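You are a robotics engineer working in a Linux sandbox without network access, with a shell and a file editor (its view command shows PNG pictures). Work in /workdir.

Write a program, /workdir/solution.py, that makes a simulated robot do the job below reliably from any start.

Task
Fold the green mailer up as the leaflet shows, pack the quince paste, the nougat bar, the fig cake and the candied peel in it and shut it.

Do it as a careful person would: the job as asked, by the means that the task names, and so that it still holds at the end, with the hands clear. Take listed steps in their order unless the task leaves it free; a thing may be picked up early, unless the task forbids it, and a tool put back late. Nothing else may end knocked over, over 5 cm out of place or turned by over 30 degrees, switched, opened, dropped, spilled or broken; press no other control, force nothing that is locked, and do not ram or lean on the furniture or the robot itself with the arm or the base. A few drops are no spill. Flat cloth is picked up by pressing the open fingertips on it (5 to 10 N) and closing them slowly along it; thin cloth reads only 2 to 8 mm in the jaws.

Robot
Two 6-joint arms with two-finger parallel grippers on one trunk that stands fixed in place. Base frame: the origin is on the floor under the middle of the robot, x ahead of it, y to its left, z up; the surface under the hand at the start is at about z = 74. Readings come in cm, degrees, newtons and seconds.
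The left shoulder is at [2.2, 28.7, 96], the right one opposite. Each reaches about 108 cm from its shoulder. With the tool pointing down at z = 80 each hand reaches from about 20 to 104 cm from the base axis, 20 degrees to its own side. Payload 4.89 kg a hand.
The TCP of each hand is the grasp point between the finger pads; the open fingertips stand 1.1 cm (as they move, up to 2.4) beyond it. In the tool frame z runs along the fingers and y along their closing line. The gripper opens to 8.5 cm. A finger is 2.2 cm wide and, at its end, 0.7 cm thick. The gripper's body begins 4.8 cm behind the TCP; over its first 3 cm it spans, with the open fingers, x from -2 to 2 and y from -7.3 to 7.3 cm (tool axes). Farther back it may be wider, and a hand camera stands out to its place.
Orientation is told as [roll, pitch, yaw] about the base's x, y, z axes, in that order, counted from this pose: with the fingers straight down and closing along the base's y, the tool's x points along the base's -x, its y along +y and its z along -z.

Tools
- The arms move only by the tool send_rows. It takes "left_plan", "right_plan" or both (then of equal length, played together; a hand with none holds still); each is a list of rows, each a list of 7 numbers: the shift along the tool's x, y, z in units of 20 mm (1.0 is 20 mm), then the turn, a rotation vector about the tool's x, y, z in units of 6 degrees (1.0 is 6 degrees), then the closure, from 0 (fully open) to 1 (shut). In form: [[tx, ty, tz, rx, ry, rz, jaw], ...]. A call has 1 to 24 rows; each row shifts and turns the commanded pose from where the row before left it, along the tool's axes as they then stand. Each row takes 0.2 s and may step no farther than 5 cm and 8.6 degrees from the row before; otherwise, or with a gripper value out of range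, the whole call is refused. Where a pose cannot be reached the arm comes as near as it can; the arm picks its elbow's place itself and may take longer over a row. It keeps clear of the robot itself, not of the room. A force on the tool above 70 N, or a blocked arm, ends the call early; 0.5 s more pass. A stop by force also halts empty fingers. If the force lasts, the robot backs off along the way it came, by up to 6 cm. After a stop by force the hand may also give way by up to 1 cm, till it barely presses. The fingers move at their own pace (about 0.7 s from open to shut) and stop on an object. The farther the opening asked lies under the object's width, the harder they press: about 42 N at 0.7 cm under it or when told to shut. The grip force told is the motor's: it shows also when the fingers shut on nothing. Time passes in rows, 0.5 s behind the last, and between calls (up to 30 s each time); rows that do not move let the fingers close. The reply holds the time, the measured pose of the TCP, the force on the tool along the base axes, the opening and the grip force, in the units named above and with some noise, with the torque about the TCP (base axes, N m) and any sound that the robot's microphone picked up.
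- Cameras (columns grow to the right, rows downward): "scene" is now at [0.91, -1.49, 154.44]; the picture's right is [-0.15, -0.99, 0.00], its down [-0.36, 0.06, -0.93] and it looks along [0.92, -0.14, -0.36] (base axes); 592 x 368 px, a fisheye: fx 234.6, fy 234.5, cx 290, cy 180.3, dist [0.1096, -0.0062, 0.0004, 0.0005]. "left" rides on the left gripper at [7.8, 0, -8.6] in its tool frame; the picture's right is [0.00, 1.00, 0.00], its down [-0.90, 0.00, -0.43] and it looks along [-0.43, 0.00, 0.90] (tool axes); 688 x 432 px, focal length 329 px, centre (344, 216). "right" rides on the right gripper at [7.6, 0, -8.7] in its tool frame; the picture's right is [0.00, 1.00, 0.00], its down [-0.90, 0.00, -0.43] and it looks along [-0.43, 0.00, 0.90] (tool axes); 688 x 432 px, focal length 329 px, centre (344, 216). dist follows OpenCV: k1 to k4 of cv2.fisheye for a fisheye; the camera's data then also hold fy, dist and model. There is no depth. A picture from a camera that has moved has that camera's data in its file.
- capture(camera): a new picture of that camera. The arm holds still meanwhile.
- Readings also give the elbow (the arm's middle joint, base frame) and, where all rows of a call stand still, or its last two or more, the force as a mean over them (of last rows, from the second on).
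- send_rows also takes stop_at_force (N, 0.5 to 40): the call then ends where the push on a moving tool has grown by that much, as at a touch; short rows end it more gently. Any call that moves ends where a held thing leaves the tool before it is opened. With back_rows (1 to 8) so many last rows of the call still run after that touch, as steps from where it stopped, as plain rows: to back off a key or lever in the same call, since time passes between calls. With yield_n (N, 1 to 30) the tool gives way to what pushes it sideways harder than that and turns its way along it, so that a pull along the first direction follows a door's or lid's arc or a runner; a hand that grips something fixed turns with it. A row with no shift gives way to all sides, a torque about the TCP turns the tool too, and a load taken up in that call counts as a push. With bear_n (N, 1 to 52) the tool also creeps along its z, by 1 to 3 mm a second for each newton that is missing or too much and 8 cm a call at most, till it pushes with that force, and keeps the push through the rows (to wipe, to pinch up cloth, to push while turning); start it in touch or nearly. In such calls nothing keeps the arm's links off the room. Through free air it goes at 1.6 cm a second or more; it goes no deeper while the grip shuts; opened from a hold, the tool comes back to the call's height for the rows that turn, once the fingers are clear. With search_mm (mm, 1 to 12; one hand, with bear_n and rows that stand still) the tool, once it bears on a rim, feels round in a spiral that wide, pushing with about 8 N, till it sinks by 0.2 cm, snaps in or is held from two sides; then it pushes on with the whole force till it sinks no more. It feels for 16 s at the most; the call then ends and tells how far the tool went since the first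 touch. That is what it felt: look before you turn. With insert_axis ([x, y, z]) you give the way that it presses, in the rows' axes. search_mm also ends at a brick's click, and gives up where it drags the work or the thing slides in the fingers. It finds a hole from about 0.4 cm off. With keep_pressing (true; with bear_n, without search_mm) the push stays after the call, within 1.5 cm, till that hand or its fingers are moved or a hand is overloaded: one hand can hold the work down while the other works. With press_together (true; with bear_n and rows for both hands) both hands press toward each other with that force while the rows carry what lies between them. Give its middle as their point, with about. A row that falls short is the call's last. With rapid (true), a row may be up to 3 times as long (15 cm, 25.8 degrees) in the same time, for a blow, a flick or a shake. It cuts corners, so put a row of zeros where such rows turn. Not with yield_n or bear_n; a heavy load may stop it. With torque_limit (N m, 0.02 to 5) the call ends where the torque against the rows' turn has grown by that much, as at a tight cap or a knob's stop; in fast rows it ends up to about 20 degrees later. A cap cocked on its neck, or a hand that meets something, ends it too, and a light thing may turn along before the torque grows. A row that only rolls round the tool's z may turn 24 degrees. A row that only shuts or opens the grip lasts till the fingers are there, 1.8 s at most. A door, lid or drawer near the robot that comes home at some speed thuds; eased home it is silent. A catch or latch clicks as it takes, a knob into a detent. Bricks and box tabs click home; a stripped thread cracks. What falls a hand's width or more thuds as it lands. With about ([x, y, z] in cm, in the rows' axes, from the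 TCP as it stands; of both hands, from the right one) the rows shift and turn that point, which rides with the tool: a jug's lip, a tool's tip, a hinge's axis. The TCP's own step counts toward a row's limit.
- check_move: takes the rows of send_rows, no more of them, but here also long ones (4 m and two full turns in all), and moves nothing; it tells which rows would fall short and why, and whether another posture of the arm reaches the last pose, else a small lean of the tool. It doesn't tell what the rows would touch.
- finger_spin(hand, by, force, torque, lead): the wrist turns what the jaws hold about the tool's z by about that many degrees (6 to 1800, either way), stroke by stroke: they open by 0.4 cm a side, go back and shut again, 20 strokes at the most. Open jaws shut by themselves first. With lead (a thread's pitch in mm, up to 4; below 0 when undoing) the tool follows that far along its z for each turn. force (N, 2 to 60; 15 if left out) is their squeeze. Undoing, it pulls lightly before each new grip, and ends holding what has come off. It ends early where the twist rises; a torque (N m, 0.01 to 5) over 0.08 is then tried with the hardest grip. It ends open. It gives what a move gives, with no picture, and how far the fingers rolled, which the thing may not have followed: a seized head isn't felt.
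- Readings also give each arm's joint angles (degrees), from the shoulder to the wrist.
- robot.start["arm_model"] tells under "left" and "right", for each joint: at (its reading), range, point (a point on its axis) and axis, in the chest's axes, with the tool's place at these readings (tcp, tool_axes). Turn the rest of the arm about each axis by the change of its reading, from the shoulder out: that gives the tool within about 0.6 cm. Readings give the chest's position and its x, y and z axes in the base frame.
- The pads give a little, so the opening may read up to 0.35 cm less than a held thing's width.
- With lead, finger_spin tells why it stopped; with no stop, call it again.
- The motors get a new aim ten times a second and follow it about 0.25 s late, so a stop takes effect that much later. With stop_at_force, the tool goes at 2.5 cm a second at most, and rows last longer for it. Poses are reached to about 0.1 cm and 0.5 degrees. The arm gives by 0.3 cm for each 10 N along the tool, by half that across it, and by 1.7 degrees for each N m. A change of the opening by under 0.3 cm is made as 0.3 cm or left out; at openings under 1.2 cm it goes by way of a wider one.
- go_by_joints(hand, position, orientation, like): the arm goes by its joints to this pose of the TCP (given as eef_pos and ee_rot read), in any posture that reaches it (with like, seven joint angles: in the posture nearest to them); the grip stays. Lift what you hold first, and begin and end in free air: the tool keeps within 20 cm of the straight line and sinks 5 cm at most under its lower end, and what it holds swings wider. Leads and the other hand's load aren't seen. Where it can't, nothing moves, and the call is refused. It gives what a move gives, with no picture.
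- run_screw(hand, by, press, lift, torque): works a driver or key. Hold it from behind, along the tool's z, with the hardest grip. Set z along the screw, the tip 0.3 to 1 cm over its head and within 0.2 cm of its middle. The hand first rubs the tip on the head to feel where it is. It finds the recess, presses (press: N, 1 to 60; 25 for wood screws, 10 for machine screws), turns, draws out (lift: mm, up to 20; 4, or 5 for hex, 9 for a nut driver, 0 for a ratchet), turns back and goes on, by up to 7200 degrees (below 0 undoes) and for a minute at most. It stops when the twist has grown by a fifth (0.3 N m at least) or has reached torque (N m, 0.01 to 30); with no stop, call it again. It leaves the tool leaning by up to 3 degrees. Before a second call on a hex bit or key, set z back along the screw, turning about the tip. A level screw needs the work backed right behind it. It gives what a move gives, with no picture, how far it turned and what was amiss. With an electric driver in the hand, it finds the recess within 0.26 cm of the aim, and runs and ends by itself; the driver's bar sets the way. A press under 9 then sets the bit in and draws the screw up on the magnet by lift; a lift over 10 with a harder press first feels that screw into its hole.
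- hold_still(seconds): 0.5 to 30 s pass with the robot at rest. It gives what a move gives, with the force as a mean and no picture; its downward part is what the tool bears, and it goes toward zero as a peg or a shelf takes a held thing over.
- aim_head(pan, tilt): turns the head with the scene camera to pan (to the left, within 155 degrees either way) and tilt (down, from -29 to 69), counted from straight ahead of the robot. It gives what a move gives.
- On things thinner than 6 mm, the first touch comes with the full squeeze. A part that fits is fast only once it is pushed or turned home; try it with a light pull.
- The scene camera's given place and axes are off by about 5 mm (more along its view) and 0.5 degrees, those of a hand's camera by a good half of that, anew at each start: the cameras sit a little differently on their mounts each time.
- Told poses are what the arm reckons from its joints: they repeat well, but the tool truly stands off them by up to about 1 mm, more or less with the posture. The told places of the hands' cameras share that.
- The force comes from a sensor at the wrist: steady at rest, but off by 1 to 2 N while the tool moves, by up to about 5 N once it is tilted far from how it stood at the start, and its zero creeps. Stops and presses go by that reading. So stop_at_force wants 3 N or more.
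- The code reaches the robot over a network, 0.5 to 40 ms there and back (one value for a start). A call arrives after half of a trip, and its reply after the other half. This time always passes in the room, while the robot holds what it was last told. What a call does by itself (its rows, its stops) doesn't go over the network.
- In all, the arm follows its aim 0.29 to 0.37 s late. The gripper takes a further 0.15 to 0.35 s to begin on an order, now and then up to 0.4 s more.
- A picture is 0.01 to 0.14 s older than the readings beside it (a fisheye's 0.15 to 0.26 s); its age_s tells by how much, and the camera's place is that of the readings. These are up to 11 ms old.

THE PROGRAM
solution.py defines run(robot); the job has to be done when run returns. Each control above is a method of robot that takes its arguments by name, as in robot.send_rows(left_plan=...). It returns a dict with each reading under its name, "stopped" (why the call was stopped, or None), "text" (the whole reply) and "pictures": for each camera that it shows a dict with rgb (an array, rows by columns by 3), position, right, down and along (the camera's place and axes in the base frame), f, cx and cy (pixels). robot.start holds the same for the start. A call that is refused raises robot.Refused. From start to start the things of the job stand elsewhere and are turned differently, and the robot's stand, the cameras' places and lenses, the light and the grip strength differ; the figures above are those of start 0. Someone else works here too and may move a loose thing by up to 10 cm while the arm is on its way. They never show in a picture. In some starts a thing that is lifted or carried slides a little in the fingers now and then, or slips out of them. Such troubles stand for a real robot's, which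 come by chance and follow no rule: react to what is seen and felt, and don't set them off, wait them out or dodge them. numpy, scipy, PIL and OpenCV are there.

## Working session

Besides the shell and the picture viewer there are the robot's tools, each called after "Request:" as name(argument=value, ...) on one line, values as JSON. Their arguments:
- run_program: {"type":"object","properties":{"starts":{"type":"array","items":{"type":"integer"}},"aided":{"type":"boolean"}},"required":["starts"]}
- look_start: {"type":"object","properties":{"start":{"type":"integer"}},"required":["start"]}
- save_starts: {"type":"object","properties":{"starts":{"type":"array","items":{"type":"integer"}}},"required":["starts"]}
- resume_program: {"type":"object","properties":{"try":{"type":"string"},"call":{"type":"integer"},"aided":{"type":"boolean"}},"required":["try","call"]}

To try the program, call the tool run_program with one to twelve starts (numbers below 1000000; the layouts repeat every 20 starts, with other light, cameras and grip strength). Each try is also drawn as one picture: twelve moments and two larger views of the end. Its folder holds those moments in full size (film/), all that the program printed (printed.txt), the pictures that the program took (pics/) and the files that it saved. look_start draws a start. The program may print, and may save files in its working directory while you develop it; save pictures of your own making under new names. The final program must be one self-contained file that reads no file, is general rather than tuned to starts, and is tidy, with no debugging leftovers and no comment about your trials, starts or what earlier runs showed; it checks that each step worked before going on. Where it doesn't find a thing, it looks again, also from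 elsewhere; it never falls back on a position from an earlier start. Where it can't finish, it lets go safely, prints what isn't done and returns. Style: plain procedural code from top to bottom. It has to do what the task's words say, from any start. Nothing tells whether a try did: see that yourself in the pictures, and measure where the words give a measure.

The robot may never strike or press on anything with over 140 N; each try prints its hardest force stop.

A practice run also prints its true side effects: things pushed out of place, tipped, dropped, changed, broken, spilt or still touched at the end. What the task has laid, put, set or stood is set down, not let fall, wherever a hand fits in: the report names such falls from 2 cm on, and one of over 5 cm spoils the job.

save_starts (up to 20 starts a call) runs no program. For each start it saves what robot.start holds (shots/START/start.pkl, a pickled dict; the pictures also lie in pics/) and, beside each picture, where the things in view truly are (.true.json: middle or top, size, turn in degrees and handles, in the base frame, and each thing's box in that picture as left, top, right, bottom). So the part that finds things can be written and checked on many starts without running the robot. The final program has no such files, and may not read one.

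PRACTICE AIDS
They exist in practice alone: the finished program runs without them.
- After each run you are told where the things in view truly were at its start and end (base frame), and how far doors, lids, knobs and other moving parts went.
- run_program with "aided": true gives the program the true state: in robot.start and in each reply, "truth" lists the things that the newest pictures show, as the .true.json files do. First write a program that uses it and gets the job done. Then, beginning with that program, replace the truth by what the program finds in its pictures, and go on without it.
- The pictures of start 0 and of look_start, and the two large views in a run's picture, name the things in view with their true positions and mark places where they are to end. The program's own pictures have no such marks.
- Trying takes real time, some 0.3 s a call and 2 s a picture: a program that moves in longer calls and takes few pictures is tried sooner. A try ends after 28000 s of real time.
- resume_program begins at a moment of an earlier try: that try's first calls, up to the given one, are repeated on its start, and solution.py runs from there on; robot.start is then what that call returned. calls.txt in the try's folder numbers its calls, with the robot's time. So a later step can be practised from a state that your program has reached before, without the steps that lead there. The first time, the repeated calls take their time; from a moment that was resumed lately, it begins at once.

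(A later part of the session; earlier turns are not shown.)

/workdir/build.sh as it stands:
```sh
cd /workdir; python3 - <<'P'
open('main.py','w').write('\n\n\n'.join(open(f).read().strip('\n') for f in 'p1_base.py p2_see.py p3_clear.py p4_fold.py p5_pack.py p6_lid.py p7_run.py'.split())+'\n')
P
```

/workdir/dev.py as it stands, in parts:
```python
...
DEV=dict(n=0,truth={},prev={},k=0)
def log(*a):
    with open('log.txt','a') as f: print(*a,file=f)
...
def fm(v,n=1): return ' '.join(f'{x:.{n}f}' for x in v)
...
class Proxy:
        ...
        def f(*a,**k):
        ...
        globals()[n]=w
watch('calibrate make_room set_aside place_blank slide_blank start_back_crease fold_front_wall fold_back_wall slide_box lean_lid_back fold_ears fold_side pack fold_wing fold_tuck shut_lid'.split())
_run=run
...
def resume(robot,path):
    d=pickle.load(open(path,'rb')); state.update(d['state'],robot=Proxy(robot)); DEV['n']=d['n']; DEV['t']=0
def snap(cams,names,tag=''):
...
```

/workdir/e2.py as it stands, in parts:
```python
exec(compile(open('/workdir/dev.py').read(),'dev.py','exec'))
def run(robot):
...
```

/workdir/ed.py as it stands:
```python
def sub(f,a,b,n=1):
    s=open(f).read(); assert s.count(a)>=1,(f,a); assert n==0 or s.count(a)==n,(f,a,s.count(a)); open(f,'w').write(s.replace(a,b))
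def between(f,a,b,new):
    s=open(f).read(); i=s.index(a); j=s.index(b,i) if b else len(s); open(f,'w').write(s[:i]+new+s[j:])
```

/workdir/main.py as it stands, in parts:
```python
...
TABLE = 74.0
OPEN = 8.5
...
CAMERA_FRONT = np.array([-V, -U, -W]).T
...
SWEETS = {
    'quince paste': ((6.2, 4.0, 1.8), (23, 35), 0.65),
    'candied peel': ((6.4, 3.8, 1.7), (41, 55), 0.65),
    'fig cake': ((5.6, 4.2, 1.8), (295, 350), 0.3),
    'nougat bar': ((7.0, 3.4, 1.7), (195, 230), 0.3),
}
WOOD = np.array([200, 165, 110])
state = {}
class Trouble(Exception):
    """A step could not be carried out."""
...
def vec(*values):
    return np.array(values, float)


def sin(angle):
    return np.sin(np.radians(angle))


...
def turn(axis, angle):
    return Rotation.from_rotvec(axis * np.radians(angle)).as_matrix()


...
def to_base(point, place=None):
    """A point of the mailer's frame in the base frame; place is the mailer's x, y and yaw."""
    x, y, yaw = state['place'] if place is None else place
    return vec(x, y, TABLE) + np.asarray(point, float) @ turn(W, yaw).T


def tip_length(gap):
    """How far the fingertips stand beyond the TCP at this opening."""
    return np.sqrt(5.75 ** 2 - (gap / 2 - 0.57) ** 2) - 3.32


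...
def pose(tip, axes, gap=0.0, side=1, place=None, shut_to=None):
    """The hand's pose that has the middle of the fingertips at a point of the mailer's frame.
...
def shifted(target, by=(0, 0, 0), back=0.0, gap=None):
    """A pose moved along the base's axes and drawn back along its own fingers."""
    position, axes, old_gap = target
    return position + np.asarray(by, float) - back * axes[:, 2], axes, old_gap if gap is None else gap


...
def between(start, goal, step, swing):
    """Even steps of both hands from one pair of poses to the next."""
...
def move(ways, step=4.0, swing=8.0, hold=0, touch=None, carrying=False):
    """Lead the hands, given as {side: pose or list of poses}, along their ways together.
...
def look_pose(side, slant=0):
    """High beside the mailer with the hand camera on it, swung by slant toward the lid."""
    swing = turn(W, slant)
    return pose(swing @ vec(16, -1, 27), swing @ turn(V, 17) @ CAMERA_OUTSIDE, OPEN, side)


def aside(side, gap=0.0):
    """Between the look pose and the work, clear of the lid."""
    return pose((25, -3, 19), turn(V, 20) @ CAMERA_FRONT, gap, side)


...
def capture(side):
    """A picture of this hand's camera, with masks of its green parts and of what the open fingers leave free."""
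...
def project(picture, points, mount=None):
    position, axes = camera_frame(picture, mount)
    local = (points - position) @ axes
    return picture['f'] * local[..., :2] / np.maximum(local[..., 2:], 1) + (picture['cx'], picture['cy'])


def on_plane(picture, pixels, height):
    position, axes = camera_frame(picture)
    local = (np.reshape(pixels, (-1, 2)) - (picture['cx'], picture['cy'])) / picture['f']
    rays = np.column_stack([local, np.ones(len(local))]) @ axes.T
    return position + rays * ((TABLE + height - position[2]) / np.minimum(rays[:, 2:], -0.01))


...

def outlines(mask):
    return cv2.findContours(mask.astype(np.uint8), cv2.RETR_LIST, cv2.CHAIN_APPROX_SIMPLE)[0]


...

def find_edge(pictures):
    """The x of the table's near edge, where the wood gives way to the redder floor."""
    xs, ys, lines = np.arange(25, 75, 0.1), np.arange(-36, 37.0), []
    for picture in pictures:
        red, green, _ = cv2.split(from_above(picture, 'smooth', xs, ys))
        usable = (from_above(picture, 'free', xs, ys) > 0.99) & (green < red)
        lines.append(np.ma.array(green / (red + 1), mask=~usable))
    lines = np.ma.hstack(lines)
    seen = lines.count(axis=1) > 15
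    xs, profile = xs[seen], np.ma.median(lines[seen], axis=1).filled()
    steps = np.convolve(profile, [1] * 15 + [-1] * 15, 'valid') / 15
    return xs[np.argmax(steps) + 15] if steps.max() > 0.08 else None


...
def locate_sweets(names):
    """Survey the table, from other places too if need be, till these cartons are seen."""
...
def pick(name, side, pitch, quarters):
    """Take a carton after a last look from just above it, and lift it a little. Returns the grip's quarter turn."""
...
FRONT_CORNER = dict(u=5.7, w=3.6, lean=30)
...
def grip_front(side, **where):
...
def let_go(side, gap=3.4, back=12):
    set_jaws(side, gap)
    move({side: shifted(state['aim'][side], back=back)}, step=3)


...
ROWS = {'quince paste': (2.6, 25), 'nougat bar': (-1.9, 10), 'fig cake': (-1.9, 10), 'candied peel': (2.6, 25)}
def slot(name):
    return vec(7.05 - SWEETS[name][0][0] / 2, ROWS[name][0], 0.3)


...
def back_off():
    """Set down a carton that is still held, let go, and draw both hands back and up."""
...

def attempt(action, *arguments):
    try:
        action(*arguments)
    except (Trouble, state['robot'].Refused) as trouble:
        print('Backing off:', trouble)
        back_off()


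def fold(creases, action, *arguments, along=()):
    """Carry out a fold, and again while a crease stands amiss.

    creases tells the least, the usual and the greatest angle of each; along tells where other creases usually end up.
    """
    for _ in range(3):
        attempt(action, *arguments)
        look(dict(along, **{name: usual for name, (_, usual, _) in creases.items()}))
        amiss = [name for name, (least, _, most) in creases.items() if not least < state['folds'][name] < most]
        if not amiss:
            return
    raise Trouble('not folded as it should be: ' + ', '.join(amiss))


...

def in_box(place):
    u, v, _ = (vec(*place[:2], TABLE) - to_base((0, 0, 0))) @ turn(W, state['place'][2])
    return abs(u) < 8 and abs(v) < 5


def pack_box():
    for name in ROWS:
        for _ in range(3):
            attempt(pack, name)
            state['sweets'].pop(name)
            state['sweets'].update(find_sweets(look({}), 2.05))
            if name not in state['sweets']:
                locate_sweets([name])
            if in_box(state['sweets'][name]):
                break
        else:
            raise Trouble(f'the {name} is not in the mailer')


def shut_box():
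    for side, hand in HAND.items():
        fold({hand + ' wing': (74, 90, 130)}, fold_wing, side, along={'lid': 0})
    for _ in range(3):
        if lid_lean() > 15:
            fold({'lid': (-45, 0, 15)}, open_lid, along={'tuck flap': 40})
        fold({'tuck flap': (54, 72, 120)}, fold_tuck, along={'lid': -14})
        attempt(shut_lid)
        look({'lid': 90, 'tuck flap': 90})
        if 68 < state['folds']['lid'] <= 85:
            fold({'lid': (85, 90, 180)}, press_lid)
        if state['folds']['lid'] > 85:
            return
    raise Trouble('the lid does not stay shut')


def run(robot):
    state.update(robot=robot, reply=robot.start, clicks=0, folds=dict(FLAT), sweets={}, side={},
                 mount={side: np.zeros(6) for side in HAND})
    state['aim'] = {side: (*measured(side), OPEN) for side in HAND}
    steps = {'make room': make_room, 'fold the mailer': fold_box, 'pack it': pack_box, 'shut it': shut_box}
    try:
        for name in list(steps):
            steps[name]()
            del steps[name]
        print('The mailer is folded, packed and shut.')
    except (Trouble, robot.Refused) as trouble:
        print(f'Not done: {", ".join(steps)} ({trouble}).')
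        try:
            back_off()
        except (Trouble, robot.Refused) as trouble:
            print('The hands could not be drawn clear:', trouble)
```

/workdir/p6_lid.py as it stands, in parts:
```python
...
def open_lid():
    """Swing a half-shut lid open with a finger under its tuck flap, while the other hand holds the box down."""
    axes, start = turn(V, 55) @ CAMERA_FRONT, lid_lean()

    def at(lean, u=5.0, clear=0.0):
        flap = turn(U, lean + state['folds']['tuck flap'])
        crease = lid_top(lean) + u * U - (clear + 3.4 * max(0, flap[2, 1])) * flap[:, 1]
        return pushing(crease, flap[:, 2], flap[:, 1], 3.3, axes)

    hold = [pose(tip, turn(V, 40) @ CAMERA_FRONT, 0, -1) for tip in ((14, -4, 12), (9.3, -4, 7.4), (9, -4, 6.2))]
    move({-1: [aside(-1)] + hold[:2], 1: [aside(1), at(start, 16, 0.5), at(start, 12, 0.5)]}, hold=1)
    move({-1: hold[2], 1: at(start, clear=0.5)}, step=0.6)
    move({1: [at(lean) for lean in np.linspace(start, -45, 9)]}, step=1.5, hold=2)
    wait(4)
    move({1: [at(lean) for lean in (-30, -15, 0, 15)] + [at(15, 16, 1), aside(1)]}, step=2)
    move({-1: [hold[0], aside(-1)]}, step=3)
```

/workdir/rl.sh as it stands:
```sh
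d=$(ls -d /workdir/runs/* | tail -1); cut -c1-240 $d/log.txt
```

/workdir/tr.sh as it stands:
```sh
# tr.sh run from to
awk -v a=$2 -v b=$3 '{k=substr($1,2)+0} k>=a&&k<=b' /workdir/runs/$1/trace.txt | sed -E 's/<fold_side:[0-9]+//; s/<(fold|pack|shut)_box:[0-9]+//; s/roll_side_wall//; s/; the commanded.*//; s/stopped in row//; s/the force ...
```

View /workdir/runs/074_start304/film.png

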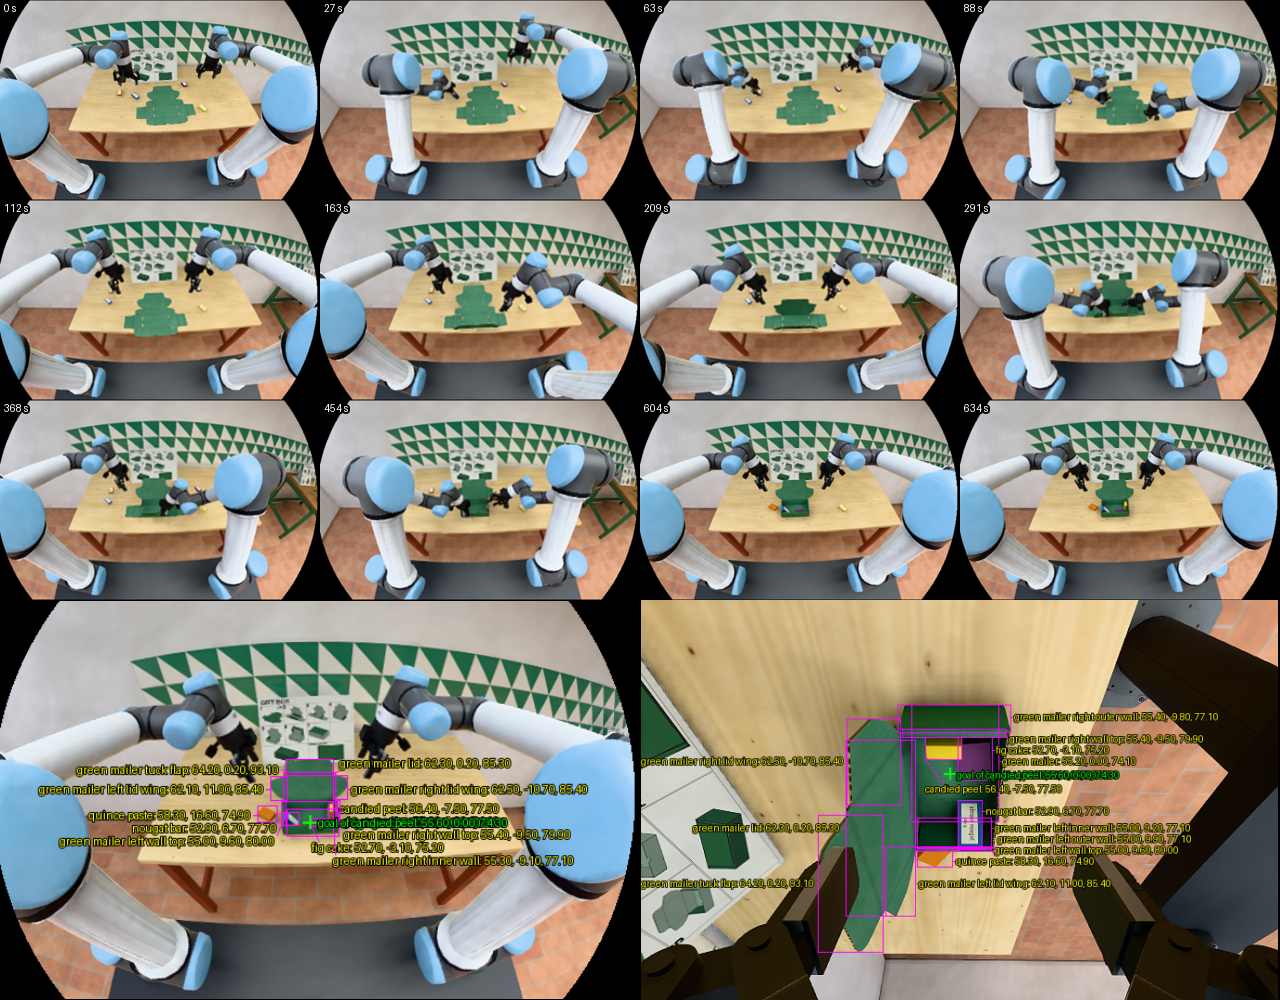

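```bash
cd /workdir && cp main.py main_v3.py && python3 - <<'P'
from ed import *
between('p2_see.py','def outlines(mask):','def find_edge(','''def rectangles(picture, masks, height):
    """The area in pixels, place, length and width of each patch that looks like a rectangle lying over the table."""
    for mask in masks:
        for contour in cv2.findContours(mask.astype(np.uint8), cv2.RETR_LIST, cv2.CHAIN_APPROX_SIMPLE)[0]:
            hull = cv2.convexHull(contour)
            corners = on_plane(picture, hull, height)[:, :2].astype(np.float32)
            (x, y), size, yaw = cv2.minAreaRect(corners)
            if cv2.contourArea(hull) > 60 and x > state['edge'] and cv2.contourArea(corners) > 0.75 * np.prod(size):
                yield cv2.contourArea(hull), vec(x, y, yaw + 90 * (size[1] > size[0])), max(size), min(size)


def find_sweets(pictures, height=1.75):
    """The x, y and yaw of each carton: a white label with the carton's colour round it. The nearest view counts.

    One that has fallen near the mailer may show no label, and is then known by its colour alone.
    """
    labelled, plain = [], []
    for picture in pictures:
        red, green, blue = cv2.split(picture['smooth'])
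        wood = (red > green) & (green > 1.22 * blue) & (green > 0.72 * red) & (red > 80)
        if not wood.any():
            continue
        balanced = picture['smooth'] * (WOOD / np.median(picture['smooth'][wood], axis=0)).astype(np.float32)
        hue, saturation, value = cv2.split(cv2.cvtColor(balanced, cv2.COLOR_RGB2HSV))
        coloured = {name: picture['free'] * ((low < hue) & (hue < high) & (saturation > least))
                    for name, (_, (low, high), least) in SWEETS.items()}
        pale = (saturation < 0.32) & ((hue < 130) | (saturation < 0.15))
        whites = [pale & (value > least) for least in (100, 135, 170)]
        for area, place, length, width in rectangles(picture, whites, height):
            rim = [(a * (length / 2 + out), b * (width / 2 + out), height) for out in (0.3, 0.5, 0.7, 0.9)
                   for t in np.linspace(-1, 1, 9) for a, b in ((t, 1), (t, -1), (1, t), (-1, t))]
            pixels = project(picture, to_base(rim, place)).astype(np.float32)[None]
            on_rim = {name: cv2.remap(layer, pixels, None, cv2.INTER_NEAREST).mean()
                      for name, layer in dict(coloured, free=picture['free']).items()}
            if 3.4 < length < 6.5 and 1.5 < width < 3.8 and on_rim['free'] == 1:
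                labelled += [(area, name, place) for name in SWEETS if on_rim[name] > 0.15]
        for name in state['fallen']:
            patches = cv2.morphologyEx(coloured[name] * (value > 25), cv2.MORPH_OPEN, np.ones((3, 3)))
            plain += [(area, name, place) for area, place, length, width in rectangles(picture, [patches], height - 0.5)
                      if 3 < length < 10 and 1.4 < width < 6.5 and np.hypot(*(place - state['place'])[:2]) < 32]
    return {name: place for found in (plain, labelled) for _, name, place in sorted(found, key=lambda f: f[0])}


''')
between('p7_run.py','def attempt(','def fold(','''def attempt(action, *arguments):
    try:
        action(*arguments)
        return True
    except (Trouble, state['robot'].Refused) as trouble:
        print('Backing off:', trouble)
        back_off()
        return False


''')
between('p7_run.py','def in_box(','def shut_box(','''def pack_box():
    for name in ROWS:
        for _ in range(4):
            if not attempt(pack, name):
                state['fallen'].add(name)
            u, v = find_again(name)
            if abs(u) < 9.5 and abs(v) < 5.5:
                break
            if abs(u) < 19 and v < 16:
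                attempt(slide_box, state['place'] + vec(0, 22 * np.sign(u) - u, 0))
                look({})
        else:
            raise Trouble(f'the {name} is not in the mailer')
        if abs(state['place'][1]) > 3:
            attempt(slide_box, state['place'] * (1, 0, 1))
            look({})
        if name in state['fallen'] and abs(u) > slot(name)[0] + 0.7:
            attempt(clear_side_wall, int(np.sign(u)), v)
            look({})


''')
sub('p7_run.py',"sweets={}, side={},\n                 mount=","sweets={}, side={},\n                 fallen=set(), mount=")
s=open('p5_pack.py').read().rstrip('\n')+'''


def find_again(name):
    """A carton's u and v after a try to pack it. One that fell is looked for from straight above the side wall."""
    side = state['side'][name]
    del state['sweets'][name]
    state['sweets'].update(find_sweets(look({}), 2.05))
    if name in state['fallen']:
        move({side: pose((9.7, 2.5, 19), CAMERA_FRONT, OPEN, side)}, hold=2)
        state['sweets'].update(find_sweets([capture(side)], 2.05))
        move({side: look_pose(side)})
    if name not in state['sweets']:
        locate_sweets([name])
    return (vec(*(state['sweets'][name] - state['place'])[:2], 0) @ turn(W, state['place'][2]))[:2]


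def clear_side_wall(side, v):
    """Feel down the side wall, where the wing has to go, and draw inward a carton that has fallen against it."""
    def at(u, w):
        return pose((u, np.clip(v, -3, 2.5), w), turn(V, -8) @ turn(U, 10) @ CAMERA_FRONT, 0, side)

    grip_front(-side, **FRONT_CORNER)
    for _ in range(5):
        move({side: [at(8, 16), at(7.4, 8)]}, step=3, hold=1)
        if not move({side: [at(8.1, 4.5), at(8.1, 1.4)]}, step=1, touch=4):
            break
        height = state['aim'][side][0][2] + tip_length(0) * state['aim'][side][1][2, 2] - TABLE
        move({side: at(np.interp(height, (2.5, 5), (6.4, 3)), height)}, step=0.5, touch=15)
        move({side: shifted(state['aim'][side], back=8)}, step=2)
    move({side: [at(7.4, 8), at(8, 16), aside(side)]}, step=3)
    let_go(-side)
'''
open('p5_pack.py','w').write(s)
P
sh build.sh; awk 'length>120' p*.py
python3 - <<'P'
s=open('/workdir/dev.py').read()
s=s.replace("state.update(d['state'],robot=Proxy(robot));","state.update(d['state'],robot=Proxy(robot)); state.setdefault('fallen',set());")
s=s.replace("fold_side pack fold_wing","fold_side pack clear_side_wall fold_wing")
open('/workdir/dev.py','w').write(s)
P
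cat > drop.py <<'P'
_pack=pack
DROPS={}
def pack(name):
    if name not in DROPS: return _pack(name)
    u=DROPS.pop(name)
    side, pitch, (length, _, height) = state['side'][name], ROWS[name][1], SWEETS[name][0]
    tilt = turn(V, -8)
    def at(bottom, gap=length - 0.5):
        tip = bottom + length / 2 * sin(8) * W + tilt @ W * (height - 0.8)
        return pose(tip, tilt @ turn(U, pitch) @ CAMERA_FRONT, gap, side, shut_to=length - 0.5)
    move({side: pose((30, -2, 22), CAMERA_FRONT, OPEN, side)})
    pick(name, side, pitch, (0, 2))
    home = slot(name); a=vec(18,-2,7.3); b=home+7*W
    p=lambda u: a+(b-a)*(18-u)/(18-b[0])
    move({side: [at(x) for x in (vec(30, -2, 2.6), vec(21, -2, 2.6), a, p(u+2.5))]+[at(p(u-2.4),length+1)]}, step=2.5, hold=3)
    raise Trouble('test drop')
_look2=look
def look(e):
    P=_look2(e); o='   TRUE'
    for name in SWEETS:
        t=DEV['truth'].get(name)
        if t and t['n']>=DEV['n']-4:
            q=(vec(*t['centre'])-to_base((0,0,0)))@turn(W,state['place'][2])
            if abs(q[0])<26: o+=f" {name[0]}:{fm(q)} y{t['yaw']:.0f} t{t.get('tilt')}"
    log(o); return P
P
cat > solution.py <<'P'
exec(compile(open('/workdir/dev.py').read(),'dev.py','exec'))
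exec(open('/workdir/drop.py').read())
def run(robot):
    resume(robot,'/workdir/runs/073_start304/s0249_pack.pkl')
    DROPS.update(zip(ROWS,(11,9.5,8,6.5)))
    try: pack_box(); shut_box()
    except Exception: log(traceback.format_exc()[-600:])
P
```

```text
(no output)
```

Request:
resume_program(try="073_start304", call=249, aided=true)

```text
start 304: the program ran to its end; ended at 1290 s after 401 calls; force stops 0; side effects: fig cake was let fall 4 cm into its place; candied peel was let fall 3 cm into its place; picture: runs/075_start304/film.png
truly, at the start (base frame, cm): green mailer middle [54.4, -8.0, 74.1], turned -87.0 degrees; quince paste middle [74.0, 30.1, 74.9], turned -173.0 degrees; green mailer inside top [54.8, -8.0, 74.3], turned -87.0 degrees; nougat bar middle [69.8, 16.0, 74.8], turned 44.0 degrees; fig cake middle [83.1, -26.7, 74.9], turned 17.0 degrees; candied peel middle [55.7, -36.5, 74.8], turned 34.0 degrees; green mailer left inner wall middle [53.4, 11.1, 74.1], turned to 0.0 degrees (shut 90.0, open 0.0); green mailer left wall top middle [53.5, 7.9, 74.1], turned to 0.0 degrees (shut 90.0, open 0.0); green mailer left outer wall middle [53.7, 4.7, 74.1], turned to -0.0 degrees (shut 90.0, open 0.0); green mailer right inner wall middle [55.4, -27.2, 74.1], turned to 0.0 degrees (shut 90.0, open 0.0); green mailer right wall top middle [55.2, -24.0, 74.1], turned to 0.0 degrees (shut 90.0, open 0.0); green mailer left back ear middle [62.1, 4.4, 74.1], turned to 0.0 degrees (shut 90.0, open 0.0); green mailer left front ear middle [45.3, 3.5, 74.1], turned to -0.0 degrees (shut 90.0, open 0.0); green mailer right outer wall middle [55.1, -20.8, 74.1], turned to -0.0 degrees (shut 90.0, open 0.0); green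 mailer right back ear middle [63.4, -19.5, 74.1], turned to 0.0 degrees (shut 90.0, open 0.0); green mailer right front ear middle [46.6, -20.4, 74.1], turned to -0.0 degrees (shut 90.0, open 0.0)
truly, at the end (base frame, cm): green mailer middle [53.6, 2.6, 74.1], turned -62.0 degrees; quince paste middle [54.2, 7.8, 75.2], turned 120.0 degrees; green mailer inside top [53.9, 2.8, 74.3], turned -62.0 degrees; nougat bar middle [49.9, 5.0, 75.1], turned -61.0 degrees; fig cake middle [55.2, -5.4, 77.0], turned -157.0 degrees; candied peel middle [57.5, 1.1, 75.1], turned 103.0 degrees; green mailer right lid wing middle [58.8, -4.4, 84.2], turned to 91.4 degrees (shut 90.0, open 0.0); green mailer left lid wing middle [50.7, 10.9, 84.2], turned to 90.9 degrees (shut 90.0, open 0.0); green mailer tuck flap middle [52.3, 2.0, 89.6], turned to 73.9 degrees (shut 90.0, open 0.0); green mailer right wall top middle [58.0, -5.8, 79.9], turned to 93.1 degrees (shut 90.0, open 0.0); green mailer left wall top middle [49.1, 11.0, 80.0], turned to 87.8 degrees (shut 90.0, open 0.0); green mailer lid middle [56.5, 4.2, 85.0], turned to 22.4 degrees (shut 90.0, open 0.0); green mailer right outer wall middle [58.2, -6.1, 77.1], turned to 89.5 degrees (shut 90.0, open 0.0); green mailer left outer wall middle [48.9, 11.3, 77.1], turned to 89.5 degrees (shut 90.0, open 0.0); green mailer right inner wall middle [57.9, -5.4, 77.1], turned to 86.2 degrees (shut 90.0, open 0.0); green mailer back wall middle [58.5, 5.3, 77.1], turned to 91.3 degrees (shut 90.0, open 0.0)
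truly, parts that move: green mailer left inner wall turns from 90 (shut) to 0 (open) degrees: 0 at the start, 0 to 91.5 on the way, 91.5 at the end; green mailer left wall top turns from 90 (shut) to 0 (open) degrees: 0 at the start, 0 to 88.4 on the way, 87.8 at the end; green mailer left outer wall turns from 90 (shut) to 0 (open) degrees: -0 at the start, -0 to 90.4 on the way, 89.5 at the end; green mailer right inner wall turns from 90 (shut) to 0 (open) degrees: 0 at the start, 0 to 86.2 on the way, 86.2 at the end; green mailer right wall top turns from 90 (shut) to 0 (open) degrees: 0 at the start, 0 to 93.5 on the way, 93.1 at the end; green mailer left back ear turns from 90 (shut) to 0 (open) degrees: 0 at the start, 0 to 89.5 on the way, 89.5 at the end; green mailer left front ear turns from 90 (shut) to 0 (open) degrees: -0 at the start, -0 to 89.5 on the way, 89.5 at the end; green mailer right outer wall turns from 90 (shut) to 0 (open) degrees: -0 at the start, -0 to 89.5 on the way, 89.5 at the end
Backing off: test drop
Backing off: test drop
Backing off: test drop
Backing off: test drop
Backing off: the lid met something on its way down
Backing off: the lid met something on its way down
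Backing off: the lid met something on its way down
```

```bash
cd /workdir && sh rl.sh | sed -E 's/; the commanded.*//; s/the force on the tool changed by as much as was asked/TOUCH/' | cut -c1-150
```

```text
#252 sweets q:77 38 7(-0.1 -0.0 -0) n:65 38 44(-0.0 0.1 -0)
#259 sweets n:65 38 44(-0.0 0.0 -0)
#266 sweets q:73 33 8(0.0 0.1 -0) f:77 -38 17(0.4 0.1 0) n:65 38 44(0.0 0.1 -0) c:56 -36 34(0.2 0.0 0)
#268 sweets q:73 32 8(-0.1 -0.1 0) n:65 38 44(-0.1 -0.0 -0)
#282 [552] look place 55.3 0.1 -88.6 err 0.10 0.13 0.4 ag 0.95 clicks 4 FW=90/90 BW=89/89 lid=-11/-14 RFE=91/91 LFE=91/91 RBE=90/90 LBE=89/90 ROW=92/9
   TRUE q:-14.9 6.1 0.9 y14 t180
#282 sweets q:61 15 14(-0.1 0.1 -0) c:56 -36 33(0.1 0.8 -1)
#284 sweets q:61 15 13(-0.1 -0.1 -1) n:65 38 44(-0.2 -0.3 -0)
#296 [576] look place 55.3 -7.0 -88.5 err 0.09 0.11 0.5 ag 0.95 clicks 4
   TRUE q:-22.0 6.3 0.9 y14 t180
#299 sweets q:61 15 13(-0.1 0.2 -1)
#308 pack quince paste
#313 [609] look place 55.3 -7.0 -88.5 err 0.11 0.11 0.5 ag 0.95 clicks 4
   TRUE q:-3.8 2.8 1.2 y92 t180
#313 sweets q:58 -3 92(-0.1 -0.3 -0) c:56 -36 34(0.1 0.7 -0)
#315 sweets q:58 -3 92(0.0 0.0 -0)
#327 [633] look place 55.3 0.0 -87.9 err 0.11 0.12 0.1 ag 0.95 clicks 4
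   TRUE q:-3.9 2.7 1.2 y92 t180
#330 sweets n:65 38 44(-0.1 0.0 -0)
#343 [662] look place 55.3 0.0 -87.9 err 0.11 0.14 0.1 ag 0.95 clicks 4
   TRUE q:-3.9 2.7 1.2 y92 t180 n:-17.1 -2.0 0.8 y-88 t180
#343 sweets n:53 17 92(0.1 0.0 -0) q:58 4 92(-0.1 -0.4 -0) c:56 -36 34(0.1 0.8 0)
#345 sweets q:58 4 92(0.1 0.0 -0) n:53 17 92(0.0 -0.1 -0)
#357 [686] look place 55.3 -4.8 -87.0 err 0.12 0.12 1.0 ag 0.95 clicks 4 RW=4/0
   TRUE q:-3.8 2.8 1.2 y93 t180 n:-22.0 -1.5 0.8 y-88 t180
#360 sweets q:58 -3 2(0.3 -2.2 89) n:53 17 92(-0.0 0.0 0)
#368 pack nougat bar
#373 [716] look place 55.3 -4.8 -87.3 err 0.11 0.15 0.7 ag 0.95 clicks 4
   TRUE q:-3.8 2.8 1.2 y93 t180 n:-3.5 -1.9 1.1 y-87 t180
#373 sweets n:53 -2 94(-0.2 -0.4 1) q:58 -1 93(-0.2 -0.4 -0) c:56 -36 34(0.0 0.7 0)
#375 sweets q:58 -1 92(0.1 0.0 -1) n:53 -1 92(0.0 0.0 -1)
#387 [740] look place 55.2 0.0 -87.2 err 0.01 0.14 0.8 ag 0.95 clicks 4
   TRUE q:-3.8 2.9 1.2 y93 t180 n:-3.5 -1.9 1.1 y-87 t180
#390 sweets f:77 -38 18(-0.1 0.2 1)
#404 [773] look place 55.3 -0.0 -86.9 err 0.10 0.08 1.1 ag 0.95 clicks 4
   TRUE q:-3.9 2.8 1.2 y93 t180 f:7.7 -2.2 3.1 y8 t90 n:-3.5 -2.0 1.1 y-87 t180
#404 sweets f:53 -8 69(-0.4 -0.3 61) n:53 4 92(0.1 0.2 -1) q:58 4 93(-0.3 -0.4 -0) c:56 -36 34(0.1 0.7 0)
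#406 sweets f:54 -7 2(0.5 0.5 -6) q:58 4 94(0.0 0.0 1) n:53 3 93(0.1 0.1 0)
  !! #412 clear_side_wall:953<pack_box:1166 stopped in row 4 (right hand): TOUCH
  !! #416 clear_side_wall:953<pack_box:1166 stopped in row 4 (right hand): TOUCH
  !! #420 clear_side_wall:953<pack_box:1166 stopped in row 4 (left hand): TOUCH
  !! #424 clear_side_wall:953<pack_box:1166 stopped in row 4 (right hand): TOUCH
  !! #428 clear_side_wall:953<pack_box:1166 stopped in row 4 (right hand): TOUCH
#438 [841] look place 55.2 0.1 -86.4 err 0.06 0.05 0.6 ag 0.94 clicks 4
   TRUE q:-3.8 2.9 1.2 y94 t180 f:7.7 -2.2 3.1 y2 t90 n:-3.6 -1.9 1.1 y-87 t180
#441 sweets c:56 -36 34(-0.2 0.1 0)
#455 [875] look place 55.2 0.1 -86.8 err 0.08 0.11 0.2 ag 0.94 clicks 4
   TRUE q:-3.7 2.8 1.2 y94 t180 c:4.2 2.7 3.6 y68 t125 f:7.7 -2.2 3.1 y-11 t90 n:-3.5 -2.0 1.1 y-87 t180
#455 sweets c:59 -2 61(1.0 2.0 -7) f:53 -8 69(-0.4 -0.5 80) q:58 4 93(-0.2 -0.3 -1) n:53 4 94(0.1 0.2 1)
#457 sweets f:54 -7 3(0.6 0.4 14) q:58 4 94(0.0 0.1 -0) c:59 -3 60(0.9 0.9 -8) n:53 4 93(0.1 0.0 0)
#472 [919] look place 55.2 0.2 -87.3 err 0.05 0.18 -0.3 ag 0.95 clicks 4 lid=-5/-8 TF=-7/1 RW=92/94
   TRUE q:-3.8 2.8 1.2 y93 t180 c:4.2 2.6 3.5 y70 t121 f:7.8 -2.1 3.1 y-14 t90 n:-3.4 -2.0 1.1 y-87 t180
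#486 [956] look place 55.4 0.1 -86.8 err 0.05 0.04 0.2 ag 0.95 clicks 4 BW=93/91 lid=-8/-7 TF=-11/0 LW=91/91
   TRUE q:-3.8 2.8 1.2 y93 t180 c:3.9 2.5 3.4 y71 t125 f:7.6 -2.4 3.1 y-16 t90 n:-3.6 -2.2 1.1 y-87 t180
#505 [996] look place 55.3 0.3 -87.2 err 0.13 0.20 -0.2 ag 0.94 clicks 4 lid=-18/-15 TF=72/72 RW=96/93
   TRUE q:-3.8 2.8 1.2 y94 t180 c:3.2 2.5 1.1 y77 t180 f:7.8 -2.2 3.1 y-11 t90 n:-3.4 -2.3 1.1 y-86 t180
  !! #525 shut_lid:1045<shut_box:1177 stopped in row 4 (right hand): TOUCH
TROUBLE shut_lid the lid met something on its way down
#533 [1048] look place 53.6 0.2 -87.2 err 0.00 0.19 -0.2 ag 0.94 clicks 4 lid=22/21 TF=70/72
   TRUE q:-3.9 2.9 1.2 y93 t180 c:3.3 2.6 1.1 y76 t180 f:7.9 -2.3 3.0 y178 t90 n:-3.5 -2.1 1.1 y-87 t180
#544 [1078] look place 56.3 2.8 -69.4 err -0.06 0.14 0.6 ag 0.95 clicks 4 lid=4/8 TF=62/63 LW=95/91
   TRUE q:-3.9 3.0 1.2 y111 t180 c:3.2 2.7 1.1 y94 t180 f:7.8 -2.2 3.0 y-165 t90 n:-3.6 -2.1 1.1 y-69 t180
#562 [1116] look place 56.4 3.0 -69.2 err 0.08 0.18 0.8 ag 0.94 clicks 4 lid=-18/-15 TF=72/72
   TRUE q:-3.9 2.8 1.2 y112 t180 c:3.3 2.6 1.1 y95 t180 f:7.9 -2.3 3.0 y-164 t90 n:-3.5 -2.2 1.1 y-69 t180
  !! #582 shut_lid:1045<shut_box:1177 stopped in row 3 (right hand): TOUCH
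TROUBLE shut_lid the lid met something on its way down
  !! #583 back_off:1086<shut_box:1177 stopped in row 2 (right hand): TOUCH
#591 [1168] look place 54.6 2.3 -69.5 err 0.08 0.17 0.5 ag 0.94 clicks 4 lid=23/22 TF=71/74
   TRUE q:-4.0 2.9 1.2 y112 t180 c:3.3 2.6 1.1 y95 t180 f:7.9 -2.4 3.0 y-165 t90 n:-3.6 -2.2 1.1 y-69 t180
#602 [1197] look place 55.2 3.6 -62.3 err 0.03 0.13 0.7 ag 0.95 clicks 4 lid=1/3 TF=66/68
   TRUE q:-4.0 2.9 1.2 y119 t180 c:3.2 2.7 1.1 y103 t180 f:7.8 -2.3 3.0 y-158 t90 n:-3.6 -2.2 1.1 y-62 t180
#620 [1235] look place 55.2 3.7 -62.2 err -0.00 0.19 -0.2 ag 0.94 clicks 4 lid=-20/-16 TF=73/72 RW=100/94
   TRUE q:-3.9 2.9 1.2 y119 t180 c:3.3 2.6 1.1 y103 t180 f:7.9 -2.4 3.0 y-157 t90 n:-3.6 -2.3 1.1 y-61 t180
  !! #640 shut_lid:1045<shut_box:1177 stopped in row 4 (right hand): TOUCH
TROUBLE shut_lid the lid met something on its way down
  !! #641 back_off:1086<shut_box:1177 stopped in row 2 (right hand): TOUCH
  !! #643 back_off:1089<shut_box:1177 stopped in row 3 (right hand): the held thing left the tool
#650 [1289] look place 53.6 2.8 -61.5 err -0.03 0.17 0.5 ag 0.94 clicks 4 lid=23/22 TF=72/74
   TRUE q:-4.1 3.0 1.2 y120 t180 c:3.3 2.7 1.1 y103 t180 f:8.0 -2.5 3.0 y-157 t90 n:-3.7 -2.2 1.1 y-61 t180
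Traceback (most recent call last):
  File "solution.py", line 6, in run
    try: pack_box(); shut_box()
                     ~~~~~~~~^^
  File "main.py", line 1183, in shut_box
<run_path>.Trouble: the lid does not stay shut
```

```bash
cd /workdir && sh tr.sh 075_start304 410 419 | cut -c1-150;  sh tr.sh 075_start304 534 540 | cut -c1-150; ls runs/075_start304/pics | awk -F_ '$1+0>1' | grep png | tr '\n' ' ' | cut -c1-900
```

```text
#410 [788] set_jaws:190<grip_front:751<clear_side_wall:950 |l -5.8 -5.8 3.6 F -0 -0 -0 g0.27/36 |r 15.9 -1.0 27.0 F -1 -0 0 g8.51/0
#411 [791] clear_side_wall:952 |l -5.8 -5.8 3.6 F 0 -1 -0 g0.27/36 |r 7.4 -1.6 8.0 F 1 -1 1 g0.00/33
#412 [793] clear_side_wall:953 |l -5.8 -5.8 3.6 F -2 -1 2 g0.27/37 |r 7.8 -1.6 6.1 F 0 -1 2 g0.00/33  4 (right hand): TOUCH
#413 [796] clear_side_wall:956 |l -5.8 -5.8 3.6 F 0 -1 1 g0.27/36 |r 2.9 -1.7 6.2 F 1 -1 -0 g0.00/33
#414 [797] clear_side_wall:957 |l -5.8 -5.8 3.6 F -1 -0 0 g0.27/36 |r 1.8 -3.1 13.9 F 0 -0 -0 g0.00/32
#415 [799] clear_side_wall:952 |l -5.8 -5.8 3.6 F 1 -1 1 g0.27/36 |r 7.3 -1.7 8.0 F 0 -1 1 g0.00/33
#416 [801] clear_side_wall:953 |l -5.8 -5.8 3.6 F 1 0 -0 g0.27/36 |r 7.7 -1.7 6.1 F -0 -1 1 g0.00/32  4 (right hand): TOUCH
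#417 [804] clear_side_wall:956 |l -5.8 -5.8 3.6 F -0 -2 3 g0.27/36 |r 3.0 -1.7 6.1 F 1 -1 -0 g0.00/33
#418 [805] clear_side_wall:957 |l -5.8 -5.8 3.6 F -0 0 -0 g0.27/36 |r 1.9 -3.1 13.9 F 0 -0 -1 g0.00/33
#419 [807] clear_side_wall:952 |l -5.8 -5.8 3.6 F -0 -0 -0 g0.27/36 |r 7.4 -1.6 7.9 F 0 -0 0 g0.00/33
#534 [1054] open_lid:1071 |l -9.2 -4.1 7.5 F -0 -0 0 g0.00/31 |r 12.0 -1.6 11.1 F -3 1 1 g0.00/30
#535 [1058] open_lid:1072 |l -9.1 -3.9 6.3 F -1 -0 2 g0.00/30 |r 5.1 -1.6 11.1 F -1 1 1 g0.00/29
#536 [1061] open_lid:1073 |l -9.0 -4.0 6.3 F -0 -0 3 g0.00/31 |r 5.0 9.7 15.4 F -3 -0 1 g0.00/30
#537 [1066] open_lid:1074 |l -9.0 -4.0 6.3 F -0 -0 3 g0.00/30 |r 5.0 9.6 15.5 F -4 -0 1 g0.00/30
#538 [1070] open_lid:1075 |l -9.0 -4.0 6.3 F -0 0 3 g0.00/30 |r 25.0 -2.8 19.0 F -2 0 0 g0.00/30
#539 [1072] open_lid:1076 |l -25.0 -3.0 19.0 F 0 1 -0 g0.00/30 |r 25.0 -2.8 19.0 F -2 -0 0 g0.00/30
#540 [1077] take_pictures:437<look:480 |l -15.0 5.8 27.0 F -0 0 0 g8.51/0 |r 14.1 -7.7 27.0 F -1 -0 0 g8.51/0
294_scene.png 297_left.png 304_left.png 307_right.png 308_left.png 310_right.png 311_left.png 314_left.png 325_right.png 326_left.png 328_scene.png 330_left.png 339_right.png 340_left.png 342_scene.png 345_left.png 357_right.png 358_left.png 360_scene.png 362_left.png 371_right.png 372_left.png 374_scene.png 377_left.png 387_right.png 388_left.png 390_scene.png 392_left.png 401_right.png 402_left.png 404_scene.png 407_left.png 417_right.png 418_left.png 420_scene.png 422_left.png 431_right.png 432_left.png 434_scene.png 437_right.png 448_right.png 449_left.png 451_scene.png 453_right.png 483_right.png 484_left.png 486_scene.png 489_right.png 500_right.png 501_left.png 503_scene.png 505_right.png 517_right.png 518_left.png 520_scene.png 531_right.png 532_left.png 534_scene.png 550_right.png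 551_left.png 553_scene.png 578_right.png 579_left.png 581_scene.png 589_right.png 590_left.png 592_
```

```bash
cd /workdir && python3 - <<'P'
from ed import *
sub('p5_pack.py',"""        move({side: at(np.interp(height, (2.5, 5), (6.4, 3)), height)}, step=0.5, touch=15)
""","""        standing = np.interp(height, (2.5, 5), (0, 1))
        move({side: [at(7.5, height - 0.15), at(6.4 - 3.5 * standing, height - 0.15 - standing)]}, step=0.5, touch=20)
""")
sub('p6_lid.py',"(9.3, -4, 7.4), (9, -4, 6.2))]","(9.4, -4, 7.4), (9.1, -4, 5.6))]")
sub('p6_lid.py',"""    move({-1: hold[2], 1: at(start, clear=0.5)}, step=0.6)
""","""    move({-1: hold[2]}, step=0.2, touch=12)
    move({1: at(start, clear=0.5)}, step=0.6)
""")
P
sh build.sh; awk 'length>120' p*.py
cat > solution.py <<'P'
exec(compile(open('/workdir/dev.py').read(),'dev.py','exec'))
exec(open('/workdir/drop.py').read())
def run(robot):
    resume(robot,'/workdir/runs/073_start304/s0249_pack.pkl')
    DROPS.update(zip(ROWS,(7.5,8.5,8,9)))
    try: pack_box(); shut_box()
    except Exception: log(traceback.format_exc()[-600:])
P
cat > rp.sh <<'P'
sh rl.sh | grep -v -e sweets | sed -E 's/; the commanded.*//; s/the force on the tool changed by as much as was asked/TOUCH/' | cut -c1-130
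P
```

```text
(no output)
```

Request:
resume_program(try="073_start304", call=249, aided=true)

```text
start 304: the program ran to its end; ended at 1043 s after 336 calls; force stops 0; side effects: gift quince was dropped, not set down; gift figs was dropped, not set down; gift peel was dropped, not set down; quince paste was let fall 6 cm into its place; fig cake was let fall 5 cm into its place; candied peel was let fall 6 cm into its place; picture: runs/076_start304/film.png
truly, at the start (base frame, cm): green mailer middle [54.4, -8.0, 74.1], turned -87.0 degrees; quince paste middle [74.0, 30.1, 74.9], turned -173.0 degrees; green mailer inside top [54.8, -8.0, 74.3], turned -87.0 degrees; nougat bar middle [69.8, 16.0, 74.8], turned 44.0 degrees; fig cake middle [83.1, -26.7, 74.9], turned 17.0 degrees; candied peel middle [55.7, -36.5, 74.8], turned 34.0 degrees; green mailer left inner wall middle [53.4, 11.1, 74.1], turned to 0.0 degrees (shut 90.0, open 0.0); green mailer left wall top middle [53.5, 7.9, 74.1], turned to 0.0 degrees (shut 90.0, open 0.0); green mailer left outer wall middle [53.7, 4.7, 74.1], turned to -0.0 degrees (shut 90.0, open 0.0); green mailer right inner wall middle [55.4, -27.2, 74.1], turned to 0.0 degrees (shut 90.0, open 0.0); green mailer right wall top middle [55.2, -24.0, 74.1], turned to 0.0 degrees (shut 90.0, open 0.0); green mailer left back ear middle [62.1, 4.4, 74.1], turned to 0.0 degrees (shut 90.0, open 0.0); green mailer left front ear middle [45.3, 3.5, 74.1], turned to -0.0 degrees (shut 90.0, open 0.0); green mailer right outer wall middle [55.1, -20.8, 74.1], turned to -0.0 degrees (shut 90.0, open 0.0); green mailer right back ear middle [63.4, -19.5, 74.1], turned to 0.0 degrees (shut 90.0, open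 0.0); green mailer right front ear middle [46.6, -20.4, 74.1], turned to -0.0 degrees (shut 90.0, open 0.0)
truly, at the end (base frame, cm): green mailer middle [51.8, 0.3, 74.1], turned -87.0 degrees; quince paste middle [52.4, 3.8, 75.2], turned 96.0 degrees; green mailer inside top [52.2, 0.4, 74.3], turned -87.0 degrees; nougat bar middle [47.0, 3.9, 76.0], turned 93.0 degrees; fig cake middle [50.5, -7.0, 77.1], turned -176.0 degrees; candied peel middle [55.1, -15.3, 74.8], turned 92.0 degrees; green mailer right lid wing middle [59.5, -10.1, 85.4], turned to 0.0 degrees (shut 90.0, open 0.0); green mailer left lid wing middle [58.2, 11.6, 85.4], turned to 0.0 degrees (shut 90.0, open 0.0); green mailer tuck flap middle [60.8, 0.9, 93.1], turned to -0.3 degrees (shut 90.0, open 0.0); green mailer right wall top middle [52.4, -9.2, 79.9], turned to 91.8 degrees (shut 90.0, open 0.0); green mailer left wall top middle [51.3, 9.8, 80.0], turned to 88.1 degrees (shut 90.0, open 0.0); green mailer lid middle [58.8, 0.8, 85.3], turned to -13.6 degrees (shut 90.0, open 0.0); green mailer right outer wall middle [52.4, -9.5, 77.1], turned to 89.5 degrees (shut 90.0, open 0.0); green mailer left outer wall middle [51.2, 10.2, 77.1], turned to 89.5 degrees (shut 90.0, open 0.0); green mailer right inner wall middle [52.4, -8.8, 77.1], turned to 87.5 degrees (shut 90.0, open 0.0); green mailer left inner wall middle [51.3, 9.5, 77.1], turned to 91.2 degrees (shut 90.0, open 0.0)
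truly, parts that move: green mailer left inner wall turns from 90 (shut) to 0 (open) degrees: 0 at the start, 0 to 91.2 on the way, 91.2 at the end; green mailer left wall top turns from 90 (shut) to 0 (open) degrees: 0 at the start, 0 to 88.4 on the way, 88.1 at the end; green mailer left outer wall turns from 90 (shut) to 0 (open) degrees: -0 at the start, -0 to 89.5 on the way, 89.5 at the end; green mailer right inner wall turns from 90 (shut) to 0 (open) degrees: 0 at the start, 0 to 87.5 on the way, 87.5 at the end; green mailer right wall top turns from 90 (shut) to 0 (open) degrees: 0 at the start, 0 to 93.5 on the way, 91.8 at the end; green mailer left back ear turns from 90 (shut) to 0 (open) degrees: 0 at the start, 0 to 89.5 on the way, 89.5 at the end; green mailer left front ear turns from 90 (shut) to 0 (open) degrees: -0 at the start, -0 to 89.5 on the way, 89.5 at the end; green mailer right outer wall turns from 90 (shut) to 0 (open) degrees: -0 at the start, -0 to 89.9 on the way, 89.5 at the end
Backing off: test drop
Backing off: test drop
Backing off: the fingers met something over the front wall
Backing off: the nougat bar could not be picked up
Backing off: test drop
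Backing off: the front wall is not between the fingers
Backing off: test drop
Backing off: the front wall is not between the fingers
Backing off: the candied peel could not be picked up
Backing off: the front wall is not between the fingers
Backing off: the candied peel could not be picked up
Backing off: the front wall is not between the fingers
Backing off: the candied peel could not be picked up
Backing off: the front wall is not between the fingers
```

```bash
cd /workdir && sh rp.sh; grep clear_side_wall:95[3-8] $(ls -d runs/* | tail -1)/trace.txt | sed -E 's/<pack_box:[0-9]+//; s/stopped in row/ /; s/: the force.*//' | cut -c1-140
```

```text
#282 [554] look place 55.2 0.1 -88.5 err 0.04 0.12 0.5 ag 0.95 clicks 4 FW=90/90 BW=88/89 lid=-11/-14 RFE=91/91 LFE=91/91 RBE=90/9
   TRUE q:-3.7 1.0 1.2 y91 t180
#301 [589] look place 55.3 0.3 -89.3 err 0.17 0.18 -0.3 ag 0.84 clicks 4 FW=93/90
   TRUE q:-3.6 0.9 1.2 y91 t180 n:-5.2 -3.6 4.1 y101 t71
  !! #306 grip_front:749<slide_box:862<pack_box:1160 stopped in row 3 (left hand): TOUCH
TROUBLE slide_box the fingers met something over the front wall
#314 [613] look place 54.8 0.1 -88.1 err 0.02 0.06 0.9 ag 0.95 clicks 4 FW=90/90
   TRUE q:-3.7 1.0 1.2 y92 t180 n:-4.3 -4.4 2.0 y88 t90
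TROUBLE pack the nougat bar could not be picked up
#353 pack nougat bar
#361 [672] look place 54.9 0.1 -88.2 err 0.12 0.08 0.8 ag 0.95 clicks 4
   TRUE q:-3.7 0.9 1.2 y92 t180 n:-4.3 -4.5 2.0 y88 t90
#381 [711] look place 55.0 0.1 -88.4 err 0.17 0.08 0.6 ag 0.95 clicks 4
   TRUE q:-3.7 0.8 1.2 y92 t180 f:7.1 -2.1 3.1 y174 t90 n:-4.2 -4.6 2.0 y88 t90
TROUBLE clear_side_wall the front wall is not between the fingers
#395 [739] look place 54.1 0.1 -87.4 err -0.04 0.19 0.6 ag 0.94 clicks 4 lid=-14/-14
   TRUE q:-3.7 1.1 1.2 y93 t180 f:7.2 -1.9 3.1 y175 t90 n:-4.1 -4.6 2.0 y92 t89
#412 [772] look place 54.2 0.0 -87.5 err 0.10 0.14 0.5 ag 0.95 clicks 4
   TRUE q:-3.7 1.0 1.2 y93 t180 c:15.4 0.2 0.8 y92 t180 f:7.2 -2.0 3.1 y134 t90 n:-4.2 -4.7 2.0 y92 t89
TROUBLE slide_box the front wall is not between the fingers
#426 [800] look place 53.3 -0.1 -86.6 err 0.02 0.12 0.4 ag 0.94 clicks 4
   TRUE q:-3.7 1.0 1.2 y93 t180 c:15.3 0.9 0.8 y92 t180 f:7.1 -1.8 3.1 y175 t90 n:-4.3 -4.6 2.0 y93 t89
  !! #431 pick:549<pack:920<pack_box:1154 stopped in row 3 (right hand): TOUCH
  !! #437 pick:549<pack:920<pack_box:1154 stopped in row 3 (right hand): TOUCH
  !! #443 pick:549<pack:920<pack_box:1154 stopped in row 3 (right hand): TOUCH
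  !! #449 pick:549<pack:920<pack_box:1154 stopped in row 3 (right hand): TOUCH
  !! #455 pick:549<pack:920<pack_box:1154 stopped in row 3 (right hand): TOUCH
TROUBLE pack the candied peel could not be picked up
#457 pack candied peel
#465 [854] look place 54.1 0.5 -87.5 err 0.11 0.11 0.5 ag 0.95 clicks 4
   TRUE q:-3.4 0.7 1.2 y94 t180 c:15.8 0.3 0.8 y92 t180 f:7.2 -1.9 3.1 y-178 t90 n:-3.7 -4.7 2.0 y92 t90
TROUBLE slide_box the front wall is not between the fingers
#479 [881] look place 53.3 0.4 -87.3 err 0.07 0.14 0.7 ag 0.94 clicks 4
   TRUE q:-3.2 0.9 1.2 y94 t180 c:15.8 1.1 0.8 y92 t180 f:7.4 -2.0 3.1 y-178 t90 n:-3.7 -4.7 2.0 y92 t90
  !! #484 pick:549<pack:920<pack_box:1154 stopped in row 3 (right hand): TOUCH
  !! #490 pick:549<pack:920<pack_box:1154 stopped in row 3 (right hand): TOUCH
  !! #496 pick:549<pack:920<pack_box:1154 stopped in row 3 (right hand): TOUCH
  !! #502 pick:549<pack:920<pack_box:1154 stopped in row 3 (right hand): TOUCH
  !! #508 pick:549<pack:920<pack_box:1154 stopped in row 3 (right hand): TOUCH
TROUBLE pack the candied peel could not be picked up
#510 pack candied peel
#518 [934] look place 53.5 0.6 -86.9 err 0.09 0.07 0.1 ag 0.95 clicks 4
   TRUE q:-3.3 0.8 1.2 y95 t180 c:15.9 0.7 0.8 y92 t180 f:7.4 -2.1 3.1 y-177 t90 n:-3.7 -4.7 2.0 y93 t90
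TROUBLE slide_box the front wall is not between the fingers
#532 [962] look place 52.5 0.5 -86.5 err 0.01 0.05 0.5 ag 0.94 clicks 4
   TRUE q:-3.3 0.9 1.2 y95 t180 c:15.9 1.6 0.8 y92 t180 f:7.2 -2.0 3.1 y-177 t90 n:-3.8 -4.6 2.0 y93 t90
  !! #537 pick:549<pack:920<pack_box:1154 stopped in row 3 (right hand): TOUCH
  !! #543 pick:549<pack:920<pack_box:1154 stopped in row 3 (right hand): TOUCH
  !! #549 pick:549<pack:920<pack_box:1154 stopped in row 3 (right hand): TOUCH
  !! #555 pick:549<pack:920<pack_box:1154 stopped in row 3 (right hand): TOUCH
  !! #561 pick:549<pack:920<pack_box:1154 stopped in row 3 (right hand): TOUCH
TROUBLE pack the candied peel could not be picked up
#563 pack candied peel
#571 [1015] look place 52.7 0.6 -86.4 err 0.11 0.16 0.6 ag 0.95 clicks 4 lid=-11/-14
   TRUE q:-3.3 0.8 1.2 y95 t180 c:16.0 1.4 0.8 y92 t180 f:7.4 -2.0 3.1 y-176 t90 n:-3.7 -4.7 2.0 y93 t90
TROUBLE slide_box the front wall is not between the fingers
#585 [1042] look place 51.9 0.4 -86.0 err 0.08 0.14 1.0 ag 0.94 clicks 4 BW=92/90 lid=-15/-14
   TRUE q:-3.3 0.7 1.2 y96 t180 c:15.9 2.1 0.8 y92 t180 f:7.3 -1.9 3.1 y-176 t90 n:-3.8 -4.6 2.0 y93 t89
Traceback (most recent call last):
  File "solution.py", line 6, in run
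    try: pack_box(); shut_box()
         ~~~~~~~~^^
  File "main.py", line 1163, in pack_box
<run_path>.Trouble: the candied peel is not in the mailer
```

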